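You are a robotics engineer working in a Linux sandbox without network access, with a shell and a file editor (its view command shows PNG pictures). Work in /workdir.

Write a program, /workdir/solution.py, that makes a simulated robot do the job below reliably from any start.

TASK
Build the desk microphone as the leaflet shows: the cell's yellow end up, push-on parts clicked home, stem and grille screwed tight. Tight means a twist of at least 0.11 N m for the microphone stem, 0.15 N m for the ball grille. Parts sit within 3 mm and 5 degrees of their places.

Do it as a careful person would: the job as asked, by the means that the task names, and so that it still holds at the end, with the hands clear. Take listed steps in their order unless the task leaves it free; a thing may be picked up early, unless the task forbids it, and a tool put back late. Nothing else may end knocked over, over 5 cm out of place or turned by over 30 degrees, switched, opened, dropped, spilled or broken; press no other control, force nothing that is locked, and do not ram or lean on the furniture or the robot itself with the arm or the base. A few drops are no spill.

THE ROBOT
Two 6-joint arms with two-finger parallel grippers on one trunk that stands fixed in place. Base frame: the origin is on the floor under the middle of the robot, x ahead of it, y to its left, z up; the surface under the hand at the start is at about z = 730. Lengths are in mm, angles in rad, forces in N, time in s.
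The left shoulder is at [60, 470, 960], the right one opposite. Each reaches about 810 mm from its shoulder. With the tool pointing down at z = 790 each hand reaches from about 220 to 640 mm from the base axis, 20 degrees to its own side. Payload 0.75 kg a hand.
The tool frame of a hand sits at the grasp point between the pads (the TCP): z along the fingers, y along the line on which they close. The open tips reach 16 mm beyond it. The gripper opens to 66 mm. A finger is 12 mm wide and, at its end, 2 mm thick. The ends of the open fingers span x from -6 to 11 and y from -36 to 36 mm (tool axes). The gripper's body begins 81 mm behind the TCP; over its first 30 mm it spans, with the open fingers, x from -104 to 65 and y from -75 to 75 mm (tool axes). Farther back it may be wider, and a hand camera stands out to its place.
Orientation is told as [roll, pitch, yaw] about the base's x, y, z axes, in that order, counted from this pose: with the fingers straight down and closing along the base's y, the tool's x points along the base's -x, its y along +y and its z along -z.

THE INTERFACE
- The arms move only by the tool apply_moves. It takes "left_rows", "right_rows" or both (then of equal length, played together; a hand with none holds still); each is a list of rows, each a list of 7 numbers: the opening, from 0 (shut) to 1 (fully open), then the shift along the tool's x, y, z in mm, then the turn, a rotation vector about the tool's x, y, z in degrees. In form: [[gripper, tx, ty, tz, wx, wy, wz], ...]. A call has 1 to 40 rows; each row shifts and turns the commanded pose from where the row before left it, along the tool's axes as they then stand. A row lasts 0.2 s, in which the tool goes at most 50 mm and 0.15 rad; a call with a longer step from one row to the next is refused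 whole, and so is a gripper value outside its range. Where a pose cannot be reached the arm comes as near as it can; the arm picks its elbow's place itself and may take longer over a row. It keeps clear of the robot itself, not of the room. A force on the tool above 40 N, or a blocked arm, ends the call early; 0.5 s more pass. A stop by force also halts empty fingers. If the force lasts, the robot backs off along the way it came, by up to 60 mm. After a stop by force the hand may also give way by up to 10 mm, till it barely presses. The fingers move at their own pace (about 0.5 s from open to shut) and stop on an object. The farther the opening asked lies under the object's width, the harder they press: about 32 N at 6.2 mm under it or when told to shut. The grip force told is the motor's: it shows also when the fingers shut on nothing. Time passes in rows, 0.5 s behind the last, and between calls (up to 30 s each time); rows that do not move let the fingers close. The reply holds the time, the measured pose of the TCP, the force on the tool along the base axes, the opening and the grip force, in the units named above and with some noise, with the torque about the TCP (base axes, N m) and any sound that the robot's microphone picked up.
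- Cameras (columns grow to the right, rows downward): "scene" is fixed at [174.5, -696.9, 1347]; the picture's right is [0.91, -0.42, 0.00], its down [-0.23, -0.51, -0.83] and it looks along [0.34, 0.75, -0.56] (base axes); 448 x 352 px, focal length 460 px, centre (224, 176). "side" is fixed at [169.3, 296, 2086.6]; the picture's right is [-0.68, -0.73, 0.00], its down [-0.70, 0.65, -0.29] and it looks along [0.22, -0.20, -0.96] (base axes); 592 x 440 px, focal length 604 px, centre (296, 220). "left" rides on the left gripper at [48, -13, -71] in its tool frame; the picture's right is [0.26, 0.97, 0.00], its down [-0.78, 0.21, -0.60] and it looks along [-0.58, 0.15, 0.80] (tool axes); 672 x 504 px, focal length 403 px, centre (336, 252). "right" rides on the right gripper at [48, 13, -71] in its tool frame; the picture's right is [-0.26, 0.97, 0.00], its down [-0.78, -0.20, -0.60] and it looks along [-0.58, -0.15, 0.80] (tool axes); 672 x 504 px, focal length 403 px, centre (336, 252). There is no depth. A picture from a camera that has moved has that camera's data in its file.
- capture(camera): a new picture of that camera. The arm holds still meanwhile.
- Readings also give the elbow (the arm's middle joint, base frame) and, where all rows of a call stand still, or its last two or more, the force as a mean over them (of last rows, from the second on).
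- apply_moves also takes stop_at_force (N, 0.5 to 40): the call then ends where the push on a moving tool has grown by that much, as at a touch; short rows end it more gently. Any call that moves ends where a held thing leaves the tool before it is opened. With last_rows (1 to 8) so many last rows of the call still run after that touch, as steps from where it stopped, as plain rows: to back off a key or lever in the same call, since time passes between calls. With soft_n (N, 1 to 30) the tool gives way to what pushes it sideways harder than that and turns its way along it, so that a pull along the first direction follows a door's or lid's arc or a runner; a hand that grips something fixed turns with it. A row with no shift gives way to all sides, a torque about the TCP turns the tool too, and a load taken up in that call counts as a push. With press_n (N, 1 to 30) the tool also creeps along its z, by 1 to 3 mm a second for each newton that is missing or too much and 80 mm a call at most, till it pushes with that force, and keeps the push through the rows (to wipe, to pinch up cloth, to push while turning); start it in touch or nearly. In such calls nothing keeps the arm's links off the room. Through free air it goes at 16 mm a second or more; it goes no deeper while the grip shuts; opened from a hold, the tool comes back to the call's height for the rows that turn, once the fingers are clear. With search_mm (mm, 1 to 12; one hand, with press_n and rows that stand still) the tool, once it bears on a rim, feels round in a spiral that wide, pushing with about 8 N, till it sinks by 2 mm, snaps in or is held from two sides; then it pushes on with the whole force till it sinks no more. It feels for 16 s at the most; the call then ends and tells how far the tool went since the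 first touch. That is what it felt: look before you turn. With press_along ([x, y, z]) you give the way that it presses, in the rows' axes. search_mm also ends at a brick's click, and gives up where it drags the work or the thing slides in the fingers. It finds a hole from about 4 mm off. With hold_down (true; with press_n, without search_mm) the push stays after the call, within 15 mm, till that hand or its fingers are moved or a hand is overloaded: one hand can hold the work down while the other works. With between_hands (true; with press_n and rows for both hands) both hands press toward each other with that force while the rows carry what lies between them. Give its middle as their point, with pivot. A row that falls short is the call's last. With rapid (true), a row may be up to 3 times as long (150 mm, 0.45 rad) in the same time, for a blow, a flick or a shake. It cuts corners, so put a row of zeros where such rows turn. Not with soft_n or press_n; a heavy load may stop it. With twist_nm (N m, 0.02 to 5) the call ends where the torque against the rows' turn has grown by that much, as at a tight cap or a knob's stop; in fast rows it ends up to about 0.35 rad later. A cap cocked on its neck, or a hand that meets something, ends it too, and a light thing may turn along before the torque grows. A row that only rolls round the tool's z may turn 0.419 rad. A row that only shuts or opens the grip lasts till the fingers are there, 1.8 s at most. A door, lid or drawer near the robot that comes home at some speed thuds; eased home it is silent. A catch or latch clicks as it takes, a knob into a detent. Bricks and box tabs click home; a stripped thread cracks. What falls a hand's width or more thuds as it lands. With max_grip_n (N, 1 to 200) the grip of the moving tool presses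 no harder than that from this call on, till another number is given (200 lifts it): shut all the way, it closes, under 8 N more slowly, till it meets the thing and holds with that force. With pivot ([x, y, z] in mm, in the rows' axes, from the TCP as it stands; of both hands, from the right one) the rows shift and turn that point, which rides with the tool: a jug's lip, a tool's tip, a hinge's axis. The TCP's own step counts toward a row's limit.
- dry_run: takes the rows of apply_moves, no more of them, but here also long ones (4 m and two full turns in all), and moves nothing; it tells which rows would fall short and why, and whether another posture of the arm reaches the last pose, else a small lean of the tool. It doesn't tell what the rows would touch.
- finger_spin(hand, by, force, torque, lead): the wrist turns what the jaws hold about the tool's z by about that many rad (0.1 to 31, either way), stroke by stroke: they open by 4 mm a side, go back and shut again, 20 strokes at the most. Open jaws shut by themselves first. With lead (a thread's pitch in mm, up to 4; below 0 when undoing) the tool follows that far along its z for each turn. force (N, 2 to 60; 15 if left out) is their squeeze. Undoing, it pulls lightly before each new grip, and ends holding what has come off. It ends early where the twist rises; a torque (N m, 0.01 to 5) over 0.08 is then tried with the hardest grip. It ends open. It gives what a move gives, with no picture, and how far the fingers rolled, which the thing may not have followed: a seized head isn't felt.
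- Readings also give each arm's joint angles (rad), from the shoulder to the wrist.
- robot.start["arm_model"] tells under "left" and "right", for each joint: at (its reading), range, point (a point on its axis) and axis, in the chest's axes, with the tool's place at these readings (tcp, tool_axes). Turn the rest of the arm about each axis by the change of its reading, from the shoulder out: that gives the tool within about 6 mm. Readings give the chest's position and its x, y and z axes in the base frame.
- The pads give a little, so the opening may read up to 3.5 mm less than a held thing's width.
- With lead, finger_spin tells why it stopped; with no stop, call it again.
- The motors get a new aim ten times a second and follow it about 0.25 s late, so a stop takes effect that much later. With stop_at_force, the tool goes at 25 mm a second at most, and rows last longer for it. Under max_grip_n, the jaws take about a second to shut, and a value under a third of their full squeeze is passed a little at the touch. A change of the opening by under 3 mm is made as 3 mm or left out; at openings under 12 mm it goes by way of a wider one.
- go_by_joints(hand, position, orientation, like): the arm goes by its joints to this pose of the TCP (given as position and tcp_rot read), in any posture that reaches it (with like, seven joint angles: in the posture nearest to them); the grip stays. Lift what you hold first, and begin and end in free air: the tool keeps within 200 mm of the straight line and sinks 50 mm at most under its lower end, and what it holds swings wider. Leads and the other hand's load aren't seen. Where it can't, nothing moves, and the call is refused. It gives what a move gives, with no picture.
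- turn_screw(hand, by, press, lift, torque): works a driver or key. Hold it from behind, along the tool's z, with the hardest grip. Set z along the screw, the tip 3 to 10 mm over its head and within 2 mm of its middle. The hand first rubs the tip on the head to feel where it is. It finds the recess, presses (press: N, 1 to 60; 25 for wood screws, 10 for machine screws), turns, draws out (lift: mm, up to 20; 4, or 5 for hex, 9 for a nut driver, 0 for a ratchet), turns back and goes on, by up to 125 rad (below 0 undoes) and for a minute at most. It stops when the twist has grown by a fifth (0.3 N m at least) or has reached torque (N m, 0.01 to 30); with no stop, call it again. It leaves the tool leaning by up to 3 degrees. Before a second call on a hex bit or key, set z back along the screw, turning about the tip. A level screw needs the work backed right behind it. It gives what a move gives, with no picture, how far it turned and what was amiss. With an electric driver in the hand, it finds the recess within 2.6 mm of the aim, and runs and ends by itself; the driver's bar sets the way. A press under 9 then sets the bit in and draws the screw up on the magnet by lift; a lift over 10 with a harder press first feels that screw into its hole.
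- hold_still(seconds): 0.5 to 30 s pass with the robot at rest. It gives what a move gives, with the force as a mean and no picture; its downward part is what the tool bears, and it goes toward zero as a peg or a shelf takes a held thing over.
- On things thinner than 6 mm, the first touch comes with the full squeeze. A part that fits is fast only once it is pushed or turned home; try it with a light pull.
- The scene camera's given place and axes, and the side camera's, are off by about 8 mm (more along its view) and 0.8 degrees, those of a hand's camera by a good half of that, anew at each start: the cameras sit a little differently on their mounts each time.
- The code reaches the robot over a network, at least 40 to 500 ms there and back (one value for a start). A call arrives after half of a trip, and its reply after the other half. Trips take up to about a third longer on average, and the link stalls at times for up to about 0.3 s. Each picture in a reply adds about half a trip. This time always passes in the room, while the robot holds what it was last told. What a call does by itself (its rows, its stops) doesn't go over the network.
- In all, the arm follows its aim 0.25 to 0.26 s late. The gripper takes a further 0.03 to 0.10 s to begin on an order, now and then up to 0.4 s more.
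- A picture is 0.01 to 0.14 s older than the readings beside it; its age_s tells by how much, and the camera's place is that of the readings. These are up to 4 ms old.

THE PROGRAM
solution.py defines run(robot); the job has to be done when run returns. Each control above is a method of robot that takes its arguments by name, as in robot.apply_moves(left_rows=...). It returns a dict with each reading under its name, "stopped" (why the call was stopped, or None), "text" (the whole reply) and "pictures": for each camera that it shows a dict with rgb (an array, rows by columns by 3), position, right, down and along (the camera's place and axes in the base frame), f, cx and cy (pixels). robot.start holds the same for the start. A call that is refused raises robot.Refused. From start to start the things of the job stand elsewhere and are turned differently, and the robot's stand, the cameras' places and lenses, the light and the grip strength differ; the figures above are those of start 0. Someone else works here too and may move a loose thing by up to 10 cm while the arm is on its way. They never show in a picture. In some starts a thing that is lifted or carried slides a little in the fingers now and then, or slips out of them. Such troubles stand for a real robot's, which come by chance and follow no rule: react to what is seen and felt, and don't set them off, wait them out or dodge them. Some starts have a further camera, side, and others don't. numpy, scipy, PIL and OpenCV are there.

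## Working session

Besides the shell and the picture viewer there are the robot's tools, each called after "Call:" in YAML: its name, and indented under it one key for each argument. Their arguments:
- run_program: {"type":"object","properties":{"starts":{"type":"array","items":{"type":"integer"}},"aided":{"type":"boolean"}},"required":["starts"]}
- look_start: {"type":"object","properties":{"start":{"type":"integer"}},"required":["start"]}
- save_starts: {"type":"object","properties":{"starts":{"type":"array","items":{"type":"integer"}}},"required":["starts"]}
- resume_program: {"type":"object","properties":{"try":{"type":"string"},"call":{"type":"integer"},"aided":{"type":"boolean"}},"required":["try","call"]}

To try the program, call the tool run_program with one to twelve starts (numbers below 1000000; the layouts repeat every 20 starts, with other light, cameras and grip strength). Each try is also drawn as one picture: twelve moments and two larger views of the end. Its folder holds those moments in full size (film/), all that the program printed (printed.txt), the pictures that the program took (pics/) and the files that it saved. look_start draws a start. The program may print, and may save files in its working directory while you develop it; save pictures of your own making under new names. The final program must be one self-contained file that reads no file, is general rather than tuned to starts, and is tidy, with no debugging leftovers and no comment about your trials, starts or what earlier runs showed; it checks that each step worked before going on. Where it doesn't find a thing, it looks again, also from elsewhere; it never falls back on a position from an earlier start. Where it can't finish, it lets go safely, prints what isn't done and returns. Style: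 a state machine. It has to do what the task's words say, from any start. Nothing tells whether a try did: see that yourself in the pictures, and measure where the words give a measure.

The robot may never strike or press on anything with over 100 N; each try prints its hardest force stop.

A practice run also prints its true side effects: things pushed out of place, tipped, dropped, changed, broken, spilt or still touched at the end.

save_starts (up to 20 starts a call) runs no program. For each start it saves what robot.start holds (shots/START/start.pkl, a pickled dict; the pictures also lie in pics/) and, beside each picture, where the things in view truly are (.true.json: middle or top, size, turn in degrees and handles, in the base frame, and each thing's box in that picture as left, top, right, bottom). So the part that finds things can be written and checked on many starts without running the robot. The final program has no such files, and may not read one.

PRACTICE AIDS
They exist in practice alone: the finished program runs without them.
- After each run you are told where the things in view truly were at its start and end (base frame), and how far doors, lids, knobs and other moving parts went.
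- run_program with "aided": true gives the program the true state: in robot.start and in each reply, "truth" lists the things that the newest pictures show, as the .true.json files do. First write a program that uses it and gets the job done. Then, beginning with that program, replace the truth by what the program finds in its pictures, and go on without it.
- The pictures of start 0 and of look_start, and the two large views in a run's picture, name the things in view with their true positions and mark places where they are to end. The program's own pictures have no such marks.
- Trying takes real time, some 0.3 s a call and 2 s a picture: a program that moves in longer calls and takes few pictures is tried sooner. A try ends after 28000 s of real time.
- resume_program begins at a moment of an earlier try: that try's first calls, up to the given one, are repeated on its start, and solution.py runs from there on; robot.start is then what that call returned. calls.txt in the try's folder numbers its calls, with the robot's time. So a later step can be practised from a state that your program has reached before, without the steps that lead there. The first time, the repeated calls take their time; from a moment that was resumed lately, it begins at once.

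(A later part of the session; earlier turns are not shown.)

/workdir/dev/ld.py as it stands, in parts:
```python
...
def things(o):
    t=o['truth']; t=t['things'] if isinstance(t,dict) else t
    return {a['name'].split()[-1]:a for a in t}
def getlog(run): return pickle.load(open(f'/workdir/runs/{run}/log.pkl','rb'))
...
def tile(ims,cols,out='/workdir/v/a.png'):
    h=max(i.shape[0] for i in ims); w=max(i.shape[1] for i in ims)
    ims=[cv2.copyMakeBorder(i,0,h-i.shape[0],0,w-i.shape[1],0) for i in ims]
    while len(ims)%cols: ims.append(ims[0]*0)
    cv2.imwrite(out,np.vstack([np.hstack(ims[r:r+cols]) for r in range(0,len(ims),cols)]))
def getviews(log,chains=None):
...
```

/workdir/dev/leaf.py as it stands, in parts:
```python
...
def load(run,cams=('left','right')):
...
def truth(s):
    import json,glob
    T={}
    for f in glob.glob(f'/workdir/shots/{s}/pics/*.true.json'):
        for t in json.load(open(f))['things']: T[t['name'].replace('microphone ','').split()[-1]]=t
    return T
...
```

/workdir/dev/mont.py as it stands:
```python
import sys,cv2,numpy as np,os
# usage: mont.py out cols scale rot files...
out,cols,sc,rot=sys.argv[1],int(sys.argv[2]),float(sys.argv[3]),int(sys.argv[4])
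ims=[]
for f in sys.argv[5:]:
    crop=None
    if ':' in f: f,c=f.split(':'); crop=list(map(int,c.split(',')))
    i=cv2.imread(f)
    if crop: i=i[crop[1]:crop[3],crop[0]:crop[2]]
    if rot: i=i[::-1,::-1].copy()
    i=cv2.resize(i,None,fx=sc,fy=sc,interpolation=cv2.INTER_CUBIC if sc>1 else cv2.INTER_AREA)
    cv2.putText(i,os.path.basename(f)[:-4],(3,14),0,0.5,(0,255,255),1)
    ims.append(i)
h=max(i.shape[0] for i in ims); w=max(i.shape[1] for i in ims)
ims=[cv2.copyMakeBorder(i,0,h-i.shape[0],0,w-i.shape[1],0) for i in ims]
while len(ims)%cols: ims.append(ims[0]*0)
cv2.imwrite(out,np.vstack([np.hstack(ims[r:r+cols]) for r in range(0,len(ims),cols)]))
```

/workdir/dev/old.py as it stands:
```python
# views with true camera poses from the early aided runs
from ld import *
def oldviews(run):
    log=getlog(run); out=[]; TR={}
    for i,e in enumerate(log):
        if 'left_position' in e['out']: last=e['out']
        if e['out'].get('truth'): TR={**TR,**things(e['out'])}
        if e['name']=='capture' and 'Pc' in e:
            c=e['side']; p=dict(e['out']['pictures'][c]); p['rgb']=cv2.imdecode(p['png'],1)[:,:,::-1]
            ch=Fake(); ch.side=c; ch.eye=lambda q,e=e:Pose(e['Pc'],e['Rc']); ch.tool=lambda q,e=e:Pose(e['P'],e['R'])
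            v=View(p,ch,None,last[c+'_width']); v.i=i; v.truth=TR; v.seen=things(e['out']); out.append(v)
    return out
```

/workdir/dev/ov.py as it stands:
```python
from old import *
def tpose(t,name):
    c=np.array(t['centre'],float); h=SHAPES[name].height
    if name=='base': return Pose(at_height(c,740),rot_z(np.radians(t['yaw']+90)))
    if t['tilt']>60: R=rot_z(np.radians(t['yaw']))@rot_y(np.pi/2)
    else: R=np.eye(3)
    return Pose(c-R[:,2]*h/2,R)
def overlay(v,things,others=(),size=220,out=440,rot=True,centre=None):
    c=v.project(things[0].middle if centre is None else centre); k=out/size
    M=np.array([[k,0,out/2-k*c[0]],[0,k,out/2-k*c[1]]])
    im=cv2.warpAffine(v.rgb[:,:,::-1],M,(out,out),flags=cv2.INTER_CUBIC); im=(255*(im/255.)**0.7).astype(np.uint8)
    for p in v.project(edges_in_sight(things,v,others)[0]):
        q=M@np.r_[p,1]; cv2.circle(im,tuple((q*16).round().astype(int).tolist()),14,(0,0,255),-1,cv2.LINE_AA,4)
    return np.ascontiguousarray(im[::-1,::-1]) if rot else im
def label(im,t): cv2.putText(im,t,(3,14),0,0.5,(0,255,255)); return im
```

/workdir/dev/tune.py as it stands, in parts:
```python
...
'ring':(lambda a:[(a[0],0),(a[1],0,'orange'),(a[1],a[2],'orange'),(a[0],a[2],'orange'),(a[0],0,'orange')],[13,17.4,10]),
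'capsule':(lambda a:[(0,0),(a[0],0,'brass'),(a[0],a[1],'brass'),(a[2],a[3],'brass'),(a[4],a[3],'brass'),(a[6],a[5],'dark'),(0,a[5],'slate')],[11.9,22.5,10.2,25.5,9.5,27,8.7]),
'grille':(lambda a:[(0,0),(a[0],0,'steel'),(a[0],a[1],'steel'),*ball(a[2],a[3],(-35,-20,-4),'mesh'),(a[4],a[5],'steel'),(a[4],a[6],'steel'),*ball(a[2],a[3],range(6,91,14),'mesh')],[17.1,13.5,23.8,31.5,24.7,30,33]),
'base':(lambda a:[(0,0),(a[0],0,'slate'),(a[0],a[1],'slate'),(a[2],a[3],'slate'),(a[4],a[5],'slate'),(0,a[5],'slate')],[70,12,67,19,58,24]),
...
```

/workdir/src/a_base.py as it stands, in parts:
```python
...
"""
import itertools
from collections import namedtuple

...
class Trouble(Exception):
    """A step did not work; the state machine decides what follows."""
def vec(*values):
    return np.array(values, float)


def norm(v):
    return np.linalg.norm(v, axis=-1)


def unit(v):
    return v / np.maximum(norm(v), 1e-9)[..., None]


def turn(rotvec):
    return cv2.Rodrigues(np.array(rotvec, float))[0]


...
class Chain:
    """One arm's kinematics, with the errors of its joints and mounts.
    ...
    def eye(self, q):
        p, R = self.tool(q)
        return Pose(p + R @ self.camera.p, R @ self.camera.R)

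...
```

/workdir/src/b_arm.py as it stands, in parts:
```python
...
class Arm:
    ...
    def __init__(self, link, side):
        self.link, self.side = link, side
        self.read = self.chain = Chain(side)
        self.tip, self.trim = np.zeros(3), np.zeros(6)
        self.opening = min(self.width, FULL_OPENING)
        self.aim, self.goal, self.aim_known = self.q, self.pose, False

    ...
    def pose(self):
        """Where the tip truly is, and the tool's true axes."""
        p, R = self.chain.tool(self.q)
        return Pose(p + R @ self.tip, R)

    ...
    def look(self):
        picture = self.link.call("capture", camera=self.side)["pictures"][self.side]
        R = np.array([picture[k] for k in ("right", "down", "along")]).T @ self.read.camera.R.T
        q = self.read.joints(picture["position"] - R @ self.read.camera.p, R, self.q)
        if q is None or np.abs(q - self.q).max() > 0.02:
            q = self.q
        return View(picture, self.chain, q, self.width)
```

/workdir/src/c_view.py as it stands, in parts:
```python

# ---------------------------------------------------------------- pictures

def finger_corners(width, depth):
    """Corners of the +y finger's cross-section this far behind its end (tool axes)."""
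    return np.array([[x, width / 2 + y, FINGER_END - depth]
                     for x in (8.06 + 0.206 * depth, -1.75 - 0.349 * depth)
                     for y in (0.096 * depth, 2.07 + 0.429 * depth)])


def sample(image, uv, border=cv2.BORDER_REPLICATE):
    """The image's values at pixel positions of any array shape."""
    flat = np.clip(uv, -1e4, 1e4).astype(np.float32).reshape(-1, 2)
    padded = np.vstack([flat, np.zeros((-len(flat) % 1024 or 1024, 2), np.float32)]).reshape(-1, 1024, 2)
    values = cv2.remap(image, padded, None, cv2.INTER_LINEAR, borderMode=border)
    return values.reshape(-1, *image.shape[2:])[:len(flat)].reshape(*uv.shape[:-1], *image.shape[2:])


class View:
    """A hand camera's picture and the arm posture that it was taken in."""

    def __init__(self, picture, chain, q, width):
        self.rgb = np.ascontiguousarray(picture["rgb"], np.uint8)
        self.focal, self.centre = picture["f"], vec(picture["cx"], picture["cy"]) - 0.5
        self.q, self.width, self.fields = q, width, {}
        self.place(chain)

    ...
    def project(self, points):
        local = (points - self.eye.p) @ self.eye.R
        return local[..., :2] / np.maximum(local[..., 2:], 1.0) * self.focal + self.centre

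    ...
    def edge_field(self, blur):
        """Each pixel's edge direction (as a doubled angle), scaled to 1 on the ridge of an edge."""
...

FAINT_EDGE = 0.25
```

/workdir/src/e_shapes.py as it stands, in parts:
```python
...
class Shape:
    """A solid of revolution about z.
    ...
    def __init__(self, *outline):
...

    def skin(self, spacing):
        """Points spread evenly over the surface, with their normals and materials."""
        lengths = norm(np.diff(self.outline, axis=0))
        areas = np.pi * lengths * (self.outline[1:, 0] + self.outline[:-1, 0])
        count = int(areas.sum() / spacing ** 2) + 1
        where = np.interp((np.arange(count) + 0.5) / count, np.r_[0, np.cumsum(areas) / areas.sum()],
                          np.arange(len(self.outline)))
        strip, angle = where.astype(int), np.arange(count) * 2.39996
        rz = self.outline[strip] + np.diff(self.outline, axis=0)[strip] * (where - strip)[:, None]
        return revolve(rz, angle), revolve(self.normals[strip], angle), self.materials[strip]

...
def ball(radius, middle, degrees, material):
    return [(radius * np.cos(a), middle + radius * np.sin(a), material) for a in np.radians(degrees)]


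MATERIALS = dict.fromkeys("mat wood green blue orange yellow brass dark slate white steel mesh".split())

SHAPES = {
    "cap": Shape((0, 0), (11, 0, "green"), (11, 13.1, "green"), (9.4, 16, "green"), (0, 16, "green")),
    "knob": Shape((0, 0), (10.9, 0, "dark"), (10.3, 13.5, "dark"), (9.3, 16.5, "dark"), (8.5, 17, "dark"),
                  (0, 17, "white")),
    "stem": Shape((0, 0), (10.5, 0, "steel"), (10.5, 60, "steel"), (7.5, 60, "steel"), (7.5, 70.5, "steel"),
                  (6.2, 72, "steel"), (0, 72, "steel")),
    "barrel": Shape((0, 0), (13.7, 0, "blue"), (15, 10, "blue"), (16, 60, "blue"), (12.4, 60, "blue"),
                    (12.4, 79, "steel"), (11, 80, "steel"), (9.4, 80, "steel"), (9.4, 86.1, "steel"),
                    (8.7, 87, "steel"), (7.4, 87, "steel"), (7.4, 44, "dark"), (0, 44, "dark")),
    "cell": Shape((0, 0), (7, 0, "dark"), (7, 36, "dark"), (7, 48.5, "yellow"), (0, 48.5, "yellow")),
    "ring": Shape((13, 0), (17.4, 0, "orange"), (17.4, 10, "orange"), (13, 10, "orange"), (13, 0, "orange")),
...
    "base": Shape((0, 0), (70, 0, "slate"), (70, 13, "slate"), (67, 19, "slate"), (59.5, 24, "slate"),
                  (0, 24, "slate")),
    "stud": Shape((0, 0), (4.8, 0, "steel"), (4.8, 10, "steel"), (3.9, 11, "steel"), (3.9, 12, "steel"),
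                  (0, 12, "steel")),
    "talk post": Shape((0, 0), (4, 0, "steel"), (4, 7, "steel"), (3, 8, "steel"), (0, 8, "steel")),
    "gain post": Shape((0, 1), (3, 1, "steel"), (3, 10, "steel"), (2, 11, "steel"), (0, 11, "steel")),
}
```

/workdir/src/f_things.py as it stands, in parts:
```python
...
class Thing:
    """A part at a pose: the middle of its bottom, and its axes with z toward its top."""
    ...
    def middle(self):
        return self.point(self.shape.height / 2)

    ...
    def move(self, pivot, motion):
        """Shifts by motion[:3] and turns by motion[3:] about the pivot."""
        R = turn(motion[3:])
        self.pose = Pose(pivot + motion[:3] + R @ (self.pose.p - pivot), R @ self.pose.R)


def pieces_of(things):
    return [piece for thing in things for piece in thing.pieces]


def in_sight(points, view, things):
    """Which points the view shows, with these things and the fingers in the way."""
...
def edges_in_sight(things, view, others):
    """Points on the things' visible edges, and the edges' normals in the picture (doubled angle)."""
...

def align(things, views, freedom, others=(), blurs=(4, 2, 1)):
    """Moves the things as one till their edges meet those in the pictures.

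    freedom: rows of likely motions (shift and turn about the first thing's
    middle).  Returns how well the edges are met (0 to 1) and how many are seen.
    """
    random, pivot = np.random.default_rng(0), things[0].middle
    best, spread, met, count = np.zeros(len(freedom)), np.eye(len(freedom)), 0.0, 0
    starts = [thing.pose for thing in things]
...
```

```bash
cd /workdir; python - <<'EOF'
s=open('src/e_shapes.py').read()
i=s.index('MATERIALS = dict')
s=s[:i]+'''SHAPES = {
    "cap": Shape((0, 0), (4.2, 0, "dark"), (11, 0, "green"), (11, 13.1, "green"), (9.4, 16, "green"),
                 (0, 16, "green")),
    "knob": Shape((0, 0), (10.9, 0, "dark"), (10.3, 13.5, "dark"), (9.3, 16.5, "dark"), (8.5, 17, "dark"),
                  (0, 17, "white")),
    "stem": Shape((0, 0), (10.5, 0, "steel"), (10.5, 60, "steel"), (7.5, 60, "steel"), (7.5, 70.5, "steel"),
                  (6.2, 72, "steel"), (0, 72, "steel")),
    "barrel": Shape((0, 0), (7.7, 0, "dark"), (13.7, 0, "blue"), (15, 10, "blue"), (16, 60, "blue"),
                    (12.4, 60, "blue"), (12.4, 79, "steel"), (11, 80, "steel"), (9.4, 80, "steel"),
                    (9.4, 86.1, "steel"), (8.7, 87, "steel"), (7.4, 87, "steel"), (0, 87, "dark")),
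    "cell": Shape((0, 0), (7, 0, "steel"), (7, 36, "dark"), (7, 48.5, "yellow"), (0, 48.5, "yellow")),
    "ring": Shape((13, 0), (17.4, 0, "orange"), (17.4, 10, "orange"), (13, 10, "orange"), (13, 0, "orange")),
    "capsule": Shape((0, 0), (11.9, 0, "brass"), (11.9, 22.6, "brass"), (10.3, 25.4, "brass"),
                     (9.6, 25.4, "brass"), (9.1, 27.2, "dark"), (0, 27.2, "slate")),
    "grille": Shape((0, 0), (17, 0, "steel"), (17, 13.4, "steel"), *ball(24, 31.7, (-33, -18, -4), "mesh"),
                    (24.7, 30, "steel"), (24.7, 33.3, "steel"), *ball(24, 31.7, range(6, 91, 14), "mesh")),
    "base": Shape((0, 0), (70, 0, "dark"), (70, 13, "dark"), (67, 19, "slate"), (59.5, 24, "slate"),
                  (0, 24, "slate")),
    "stud": Shape((0, 0), (4.8, 0, "steel"), (4.8, 10, "steel"), (3.9, 11, "steel"), (3.9, 12, "white"),
                  (0, 12, "white")),
    "talk post": Shape((0, 0), (4, 0, "steel"), (4, 7, "steel"), (3, 8, "white"), (0, 8, "white")),
    "gain post": Shape((0, 1), (3, 1, "steel"), (3, 10, "steel"), (2, 11, "white"), (0, 11, "white")),
}
'''
open('src/e_shapes.py','w').write(s)
s=open('src/c_view.py').read()
s=s.replace('''

FAINT_EDGE = 0.25
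''','''
    @functools.cached_property
    def tones(self):
        """Each pixel's redness, blueness and brightness, on log scales."""
        r, g, b = np.log(cv2.GaussianBlur(self.rgb * self.gain, (0, 0), 0.8) + 12).transpose(2, 0, 1)
        return np.dstack([r - g, b - g, (r + g + b) / 3]).astype(np.float32)

    def likeness(self, uv, materials):
        """How well the picture's colours at these pixels suit these materials (0 to 1)."""
        tones, ranges = sample(self.tones, uv), TONE_RANGES[materials]
        beyond = (tones - np.clip(tones, ranges[..., 0], ranges[..., 1])) / TONE_SLACK
        return np.exp(-0.5 * np.einsum("...c,...c->...", beyond, beyond))


def white_balance(views):
    """The gain that gives the mat in one camera's pictures its known colour."""
    pixels = np.vstack([view.rgb[::6, ::6][view.unhidden[::6, ::6] > 0] for view in views]).astype(float)
    r, g, b = pixels.T
    bluish = (b > 1.2 * r) & (b < 1.9 * r) & (g > 50)
    if bluish.sum() < 1000:
        raise Trouble("the mat was not seen")
    return MAT_COLOUR / np.median(pixels[bluish], 0)
''')
s=s.replace('''# ---------------------------------------------------------------- pictures
''','''# ---------------------------------------------------------------- pictures

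MAT_COLOUR, FAINT_EDGE = vec(98, 121, 141), 0.25
MATERIALS = {           # ranges of redness, blueness and brightness (see View.tones)
    "mat": ((-0.22, -0.16), (0.11, 0.17), (4.2, 5.4)),
    "wood": ((0.13, 0.22), (-0.35, -0.19), (4.5, 5.6)),
    "green": ((-1.4, -0.45), (-0.8, -0.25), (3.0, 5.6)),
    "blue": ((-0.5, -0.15), (0.25, 0.55), (3.0, 5.3)),
    "orange": ((0.35, 0.9), (-1.2, -0.25), (3.3, 5.5)),
    "yellow": ((0.0, 0.3), (-1.7, -0.47), (3.8, 5.6)),
    "brass": ((0.0, 0.4), (-1.4, -0.45), (3.4, 4.8)),
    "dark": ((-0.17, 0.12), (-0.25, 0.15), (2.0, 4.05)),
    "slate": ((-0.05, 0.05), (-0.02, 0.09), (4.0, 4.75)),
    "white": ((-0.05, 0.06), (-0.05, 0.05), (4.8, 6.0)),
    "steel": ((-0.09, 0.1), (-0.14, 0.07), (4.2, 6.0)),
    "mesh": ((-0.04, 0.07), (-0.04, 0.07), (3.9, 5.4)),
}
TONE_RANGES, TONE_SLACK = np.float32(list(MATERIALS.values())), np.float32([0.035, 0.04, 0.15])
MAT, WOOD = 0, 1

''')
s=s.replace("def __init__(self, picture, chain, q, width):","def __init__(self, picture, chain, q, width, gain):").replace("self.q, self.width, self.fields = q, width, {}","self.q, self.width, self.gain, self.fields = q, width, gain, {}")
open('src/c_view.py','w').write(s)
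s=open('src/a_base.py').read()
s=s.replace("import itertools\n","import functools\nimport itertools\n")
open('src/a_base.py','w').write(s)
s=open('src/b_arm.py').read()
s=s.replace("self.q\n        return View(picture, self.chain, q, self.width)","self.q\n        return View(picture, self.chain, q, self.width, self.gain)").replace("self.tip, self.trim = np.zeros(3), np.zeros(6)","self.tip, self.trim, self.gain = np.zeros(3), np.zeros(6), np.ones(3)")
open('src/b_arm.py','w').write(s)
s=open('dev/old.py').read()
s=s.replace("last[c+'_width'])","last[c+'_width'],G11.get(c))").replace("def oldviews","G11={}\ndef oldviews")
s+='''
_v=oldviews('004_start11'); G11.update({k:white_balance([v for v in _v if v.side==k]) for k in ('left','right')})
def survey24(s):
    cal=pickle.load(open('/workdir/dev/cal24.pkl','rb')); ch={k:Chain(k,e) for k,e in cal[s][0].items()}
    vs=getviews(getlog(f'024_start{s}'),ch)
    for k in ch:
        g=white_balance([v for v in vs if v.side==k])
        for v in vs:
            if v.side==k: v.gain=g
    return vs,cal[s][1]
'''
open('dev/old.py','w').write(s)
s=open('src/f_things.py').read()
i=s.index('def align(')
s=s[:i]+'''def skin_of(things, count):
    """About `count` points on each piece: places, normals, materials, and weights that favour small patches."""
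    skins = []
    for piece in pieces_of(things):
        points, normals, materials = piece.shape.skin(count if piece in things else count // 5)
        p, R = piece.pose
        skins.append((p + points @ R.T, normals @ R.T, materials, np.bincount(materials)[materials] ** -0.5))
    return [np.concatenate(column) for column in zip(*skins)]


def skin_in_sight(things, view, others):
    points, normals, materials, weights = skin_of(things, 200)
    weights = weights * np.sum(normals * unit(view.eye.p - points), -1)
    seen = weights > 0
    seen[seen] = in_sight(points[seen], view, [*things, *others])
    return points[seen], materials[seen], weights[seen]


Match = namedtuple("Match", "edges colour count")       # shares of edges and colours met, edge points seen


def align(things, views, freedom, others=(), blurs=(4, 2, 1)):
    """Moves the things as one till their edges and colours meet those in the pictures.

    freedom: rows of likely motions, each a shift and a turn about the first thing's middle.
    """
    def local(points):
        return (points - pivot - (best @ freedom)[:3]) @ turn((best @ freedom)[3:])

    random, pivot, starts = np.random.default_rng(0), things[0].middle, [thing.pose for thing in things]
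    best, spread = np.zeros(len(freedom)), np.eye(len(freedom))
    for blur in blurs:
        sights = [(view, *edges_in_sight(things, view, others), *skin_in_sight(things, view, others)) for view in views]
        sights = [(view, local(rim), normals, local(skin), materials, weights)
                  for view, rim, normals, skin, materials, weights in sights if len(rim) and len(skin)]
        count, weight = sum(len(sight[1]) for sight in sights), sum(sight[5].sum() for sight in sights)
        if count < 15:
            return Match(0.0, 0.0, count)
        for _ in range(5):
            trials = np.vstack([best, random.multivariate_normal(best, spread, 50 * len(best))])
            motions = trials @ freedom
            turns = Rotation.from_rotvec(motions[:, 3:]).as_matrix().transpose(0, 2, 1)
            shifts, edges, colour = (pivot + motions[:, :3])[:, None], 0, 0
            for view, rim, normals, skin, materials, weights in sights:
                field = sample(view.edge_field(blur), view.project(rim @ turns + shifts))
                edges = edges + np.einsum("tnc,nc->t", field, normals) / count
                colour = colour + view.likeness(view.project(skin @ turns + shifts), materials) @ weights / weight
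            merit = min(0.5 * count, 100) * (edges + 0.7 * colour) - 0.5 * norm(trials) ** 2
            order = np.argsort(-merit)[:8 * len(best)]
            best, match = trials[order[0]], Match(edges[order[0]], colour[order[0]], count)
            spread = (trials[order] - best).T @ (trials[order] - best) / len(order)
        spread = spread * 4 + np.eye(len(best)) * 0.002
        for thing, start in zip(things, starts):
            thing.pose = start
            thing.move(pivot, best @ freedom)
    return match
'''
open('src/f_things.py','w').write(s)
s=open('src/e_shapes.py').read()
s=s.replace('''    def skin(self, spacing):
        """Points spread evenly over the surface, with their normals and materials."""''','''    @functools.cache
    def skin(self, count):
        """Points spread evenly over the surface, with their normals and materials."""''').replace("        count = int(areas.sum() / spacing ** 2) + 1\n","")
open('src/e_shapes.py','w').write(s)
EOF
cat > dev/t.py <<'EOF'
from ov import *
vs={v.i:v for v in oldviews('023_start11')}
extra=dict(cap=[28,38,40,50],knob=[64,74,76,86],stem=[140,150,152,162],barrel=[244,264,275,293,337],cell=[300,309,311,327],ring=[342,362,364,376],capsule=[407,418,420,437],grille=[488,497,499,511],base=[22])
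rng=np.random.default_rng(1)
for n,ii in extra.items():
    for i in ii:
        v=vs[i]; r=[]; t0=time.time()
        for k in range(6):
            t=Thing(n,tpose(v.truth[n],n)); p0=t.middle; t.move(p0,np.r_[rng.normal(0,1.5,2),0,0,0,0])
            m=align([t],[v],np.diag([2,2,.3,.01,.01,.02])[:5]); r.append([*(t.middle-p0),*m])
        r=np.array(r); print(n,i,r.mean(0),r.std(0)[:3],round((time.time()-t0)/6,2))
EOF
cd dev; python t.py
```

```text
cap 28 [ -0.01  -0.4    0.28   0.67   0.98 138.  ] [0.02 0.01 0.03] 0.07
cap 38 [ -0.58  -0.19   0.35   0.67   0.99 100.  ] [0.01 0.01 0.02] 0.07
cap 40 [ 0.56  0.06  0.31  0.75  0.99 99.83] [0.02 0.02 0.03] 0.06
cap 50 [ 0.57 -0.2   0.36  0.72  1.   99.  ] [0.01 0.01 0.01] 0.06
knob 64 [  0.47  -0.56   0.04   0.62   0.97 137.5 ] [0.01 0.   0.03] 0.07
knob 74 [  0.01  -0.59  -0.22   0.55   0.97 121.  ] [0.02 0.01 0.03] 0.07
knob 76 [  0.48  -0.71  -0.1    0.59   0.96 122.  ] [0.01 0.01 0.04] 0.07
knob 86 [  0.33  -0.54   0.12   0.55   0.7  122.83] [0.01 0.02 0.03] 0.06
stem 140 [ -0.11   0.2    0.06   0.46   0.51 264.67] [0.01 0.04 0.03] 0.09
stem 150 [ -0.64  -0.33   0.24   0.44   0.4  247.33] [0.32 0.24 0.06] 0.09
stem 152 [ -0.17  -0.71   0.5    0.56   0.4  244.5 ] [0.01 0.   0.01] 0.09
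stem 162 [  0.74  -0.99   0.46   0.44   0.59 243.67] [0.01 0.   0.  ] 0.08
barrel 244 [ -0.59  -0.29   0.55   0.57   0.85 357.5 ] [0.01 0.01 0.01] 0.11
barrel 264 [ -0.05   0.27  -0.31   0.53   0.89 227.17] [0.02 0.01 0.02] 0.08
barrel 275 [ -0.05  -0.06   0.11   0.5    0.84 229.67] [0.01 0.   0.01] 0.08
barrel 293 [  0.71  -0.1    0.06   0.56   0.83 307.  ] [0.01 0.   0.02] 0.1
barrel 337 [  0.5   -0.58   0.03   0.45   0.93 211.67] [0.01 0.12 0.03] 0.09
cell 300 [ -0.45  -0.16  -0.34   0.78   0.81 246.  ] [0.01 0.01 0.02] 0.09
cell 309 [  0.09   0.72  -0.58   0.76   0.92 192.17] [0. 0. 0.] 0.08
cell 311 [ -0.22  -0.    -0.99   0.77   0.9  192.17] [0.02 0.01 0.01] 0.08
cell 327 [ -0.71   0.05  -0.65   0.64   0.8  195.  ] [0.1  0.13 0.06] 0.08
ring 342 [ -0.     0.17  -0.11   0.79   0.93 166.  ] [0.01 0.01 0.02] 0.08
ring 362 [ -0.49  -0.06  -0.06   0.73   0.96 185.5 ] [0.02 0.01 0.02] 0.07
ring 364 [  0.71  -0.16  -0.39   0.7    0.94 185.  ] [0.02 0.01 0.02] 0.07
ring 376 [  0.43   0.95  -0.21   0.68   0.97 185.  ] [0. 0. 0.] 0.07
capsule 407 [  1.55   0.57   0.22   0.45   0.88 231.5 ] [0.05 0.11 0.06] 0.08
capsule 418 [  2.61   1.36   0.52   0.36   0.96 211.  ] [0.05 0.19 0.05] 0.08
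capsule 420 [  1.51   0.88   0.45   0.32   0.96 211.  ] [0.25 0.05 0.12] 0.08
capsule 437 [  1.27   2.62   0.38   0.34   0.95 210.  ] [0.36 0.25 0.2 ] 0.08
grille 488 [ -0.27  -0.15   0.06   0.31   0.98 101.83] [0.22 0.39 0.09] 0.06
grille 497 [  0.66  -0.57   0.11   0.33   0.95 130.5 ] [0.05 0.02 0.05] 0.06
grille 499 [  0.81   1.44   0.17   0.38   0.93 125.17] [0.47 0.28 0.07] 0.06
grille 511 [  0.43   0.73   0.35   0.37   0.96 126.  ] [0.06 0.62 0.03] 0.06
base 22 [  0.28  -0.71   0.15   0.54   1.   323.  ] [0.01 0.01 0.02] 0.11
```

```bash
cd /workdir; cat > dev/t.py <<'EOF'
from ov import *
vs={v.i:v for v in oldviews('023_start11')}; v4={v.i:v for v in oldviews('004_start11')}
ims=[]
for v in (vs[407],vs[418],vs[420],vs[481],v4[42],v4[44],v4[47],v4[49]):
    n='capsule'; t=Thing(n,tpose(v.truth[n],n)); p0=t.middle
    m=align([t],[v],np.diag([2,2,2,.03,.03,.03])[:5]); print(v.i,n,v.truth[n]['centre'],v.truth[n]['tilt'],np.array(m),t.middle-p0,np.degrees(t.pose.R[:2,2]))
    ims.append(overlay(v,[t],size=42*403/norm(v.eye.p-t.middle),out=440))
tile(ims,4)
EOF
cd dev; python t.py
```

```text
407 capsule [518.0, -322.0, 753.0] 0 [  0.5    0.88 231.  ] [-0.61  0.01  2.17] [ 2.55 -0.11]
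418 capsule [518.0, -323.0, 754.0] 0 [  0.53   0.96 215.  ] [-1.59  0.59  2.46] [1.67 0.33]
420 capsule [518.0, -323.0, 825.0] 0 [  0.49   0.96 217.  ] [-2.36 -0.08  2.34] [1.45 0.53]
481 capsule [323.0, -16.0, 918.0] 2 [ 0.48  0.85 98.  ] [ 0.62 -1.65  1.99] [-1.08 -2.16]
42 capsule [518.0, -322.0, 753.0] 0 [  0.48   0.92 223.  ] [1.01 0.12 1.16] [-0.02 -0.23]
44 capsule [518.0, -322.0, 753.0] 0 [  0.5    0.93 184.  ] [-0.15  0.13  1.73] [ 2.46 -0.53]
47 capsule [518.0, -322.0, 753.0] 0 [  0.58   0.69 104.  ] [0.01 0.37 1.06] [ 3.94 -2.35]
49 capsule [518.0, -322.0, 753.0] 0 [  0.33   0.69 116.  ] [ 2.19 -0.95 -0.54] [ 0.76 -0.65]
```

View /workdir/v/a.png

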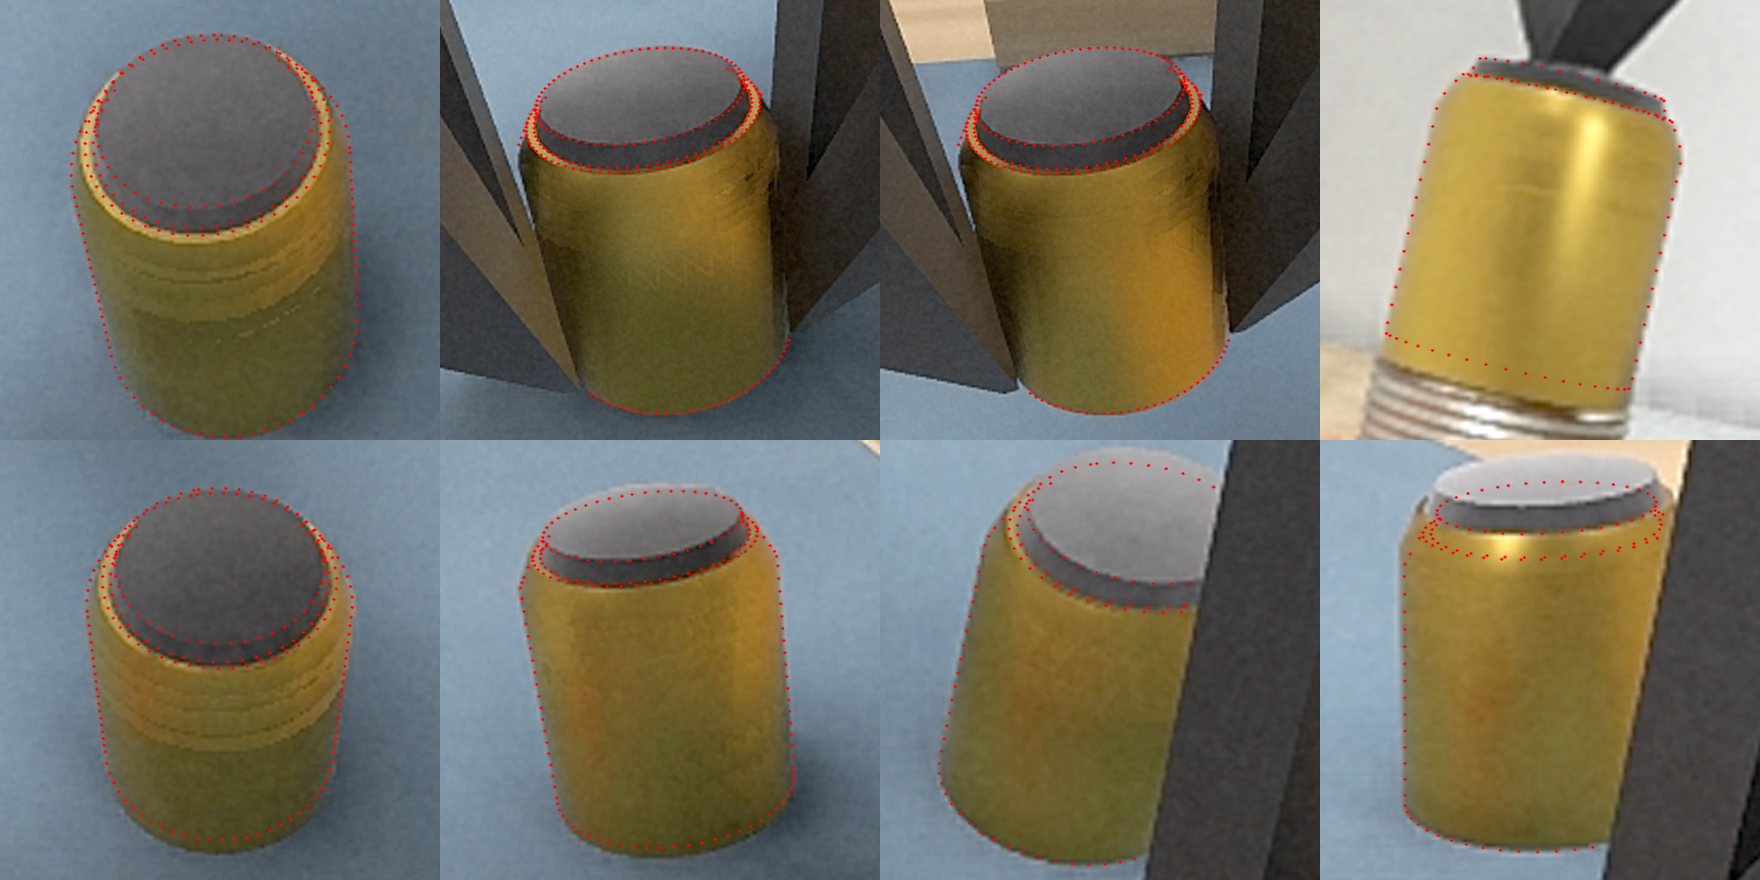

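```bash
cd /workdir; sed -i 's/\[11.9,22.5,10.2,25.5,9.5,27,8.7\]/[12,24,10.3,26.8,9.6,28.7,9.1]/; s/\[17.1,13.5,23.8,31.5,24.7,30,33\]/[17,13.4,24,31.7,24.7,30,33.3]/' dev/tune.py; python - <<'EOF'
s=open('/workdir/dev/ov.py').read()
s=s.replace("h=SHAPES[name].height","h=dict(capsule=26.6,cell=50).get(name,SHAPES[name].height)")
open('/workdir/dev/ov.py','w').write(s)
EOF
cd dev; (OMP_NUM_THREADS=1 python tune.py capsule > /tmp/a.txt &  OMP_NUM_THREADS=1 python tune.py grille > /tmp/b.txt; wait); cat /tmp/a.txt /tmp/b.txt; python mont.py ../v/a.png 1 0.75 0 ../v/capsule.png ../v/grille.png
```

```text
capsule 9 0.536 [11.95 23.85 10.45 26.85  9.7  28.8   8.95]
capsule 9 0.586 [11.95 23.8  10.45 26.85  9.7  28.9   8.9 ]
capsule 9 0.594 [11.95 23.8  10.45 26.95  9.75 28.9   8.9 ]
capsule 9 0.595 [11.95 23.85 10.5  27.    9.75 28.9   8.9 ]
capsule 9 0.594 [11.9  23.85 10.5  27.    9.75 28.9   8.9 ]
[0.18 0.14 0.07]
grille 8 0.346 [16.95 13.25 24.1  31.8  24.7  30.05 33.4 ]
grille 8 0.365 [16.9  13.15 24.2  31.95 24.7  29.95 33.4 ]
grille 8 0.373 [16.9  13.1  24.2  31.95 24.7  29.95 33.4 ]
grille 8 0.372 [16.9  13.1  24.2  31.95 24.7  29.95 33.3 ]
grille 8 0.371 [16.95 13.1  24.2  32.   24.7  29.85 33.3 ]
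[0.42 0.44 0.28]
```

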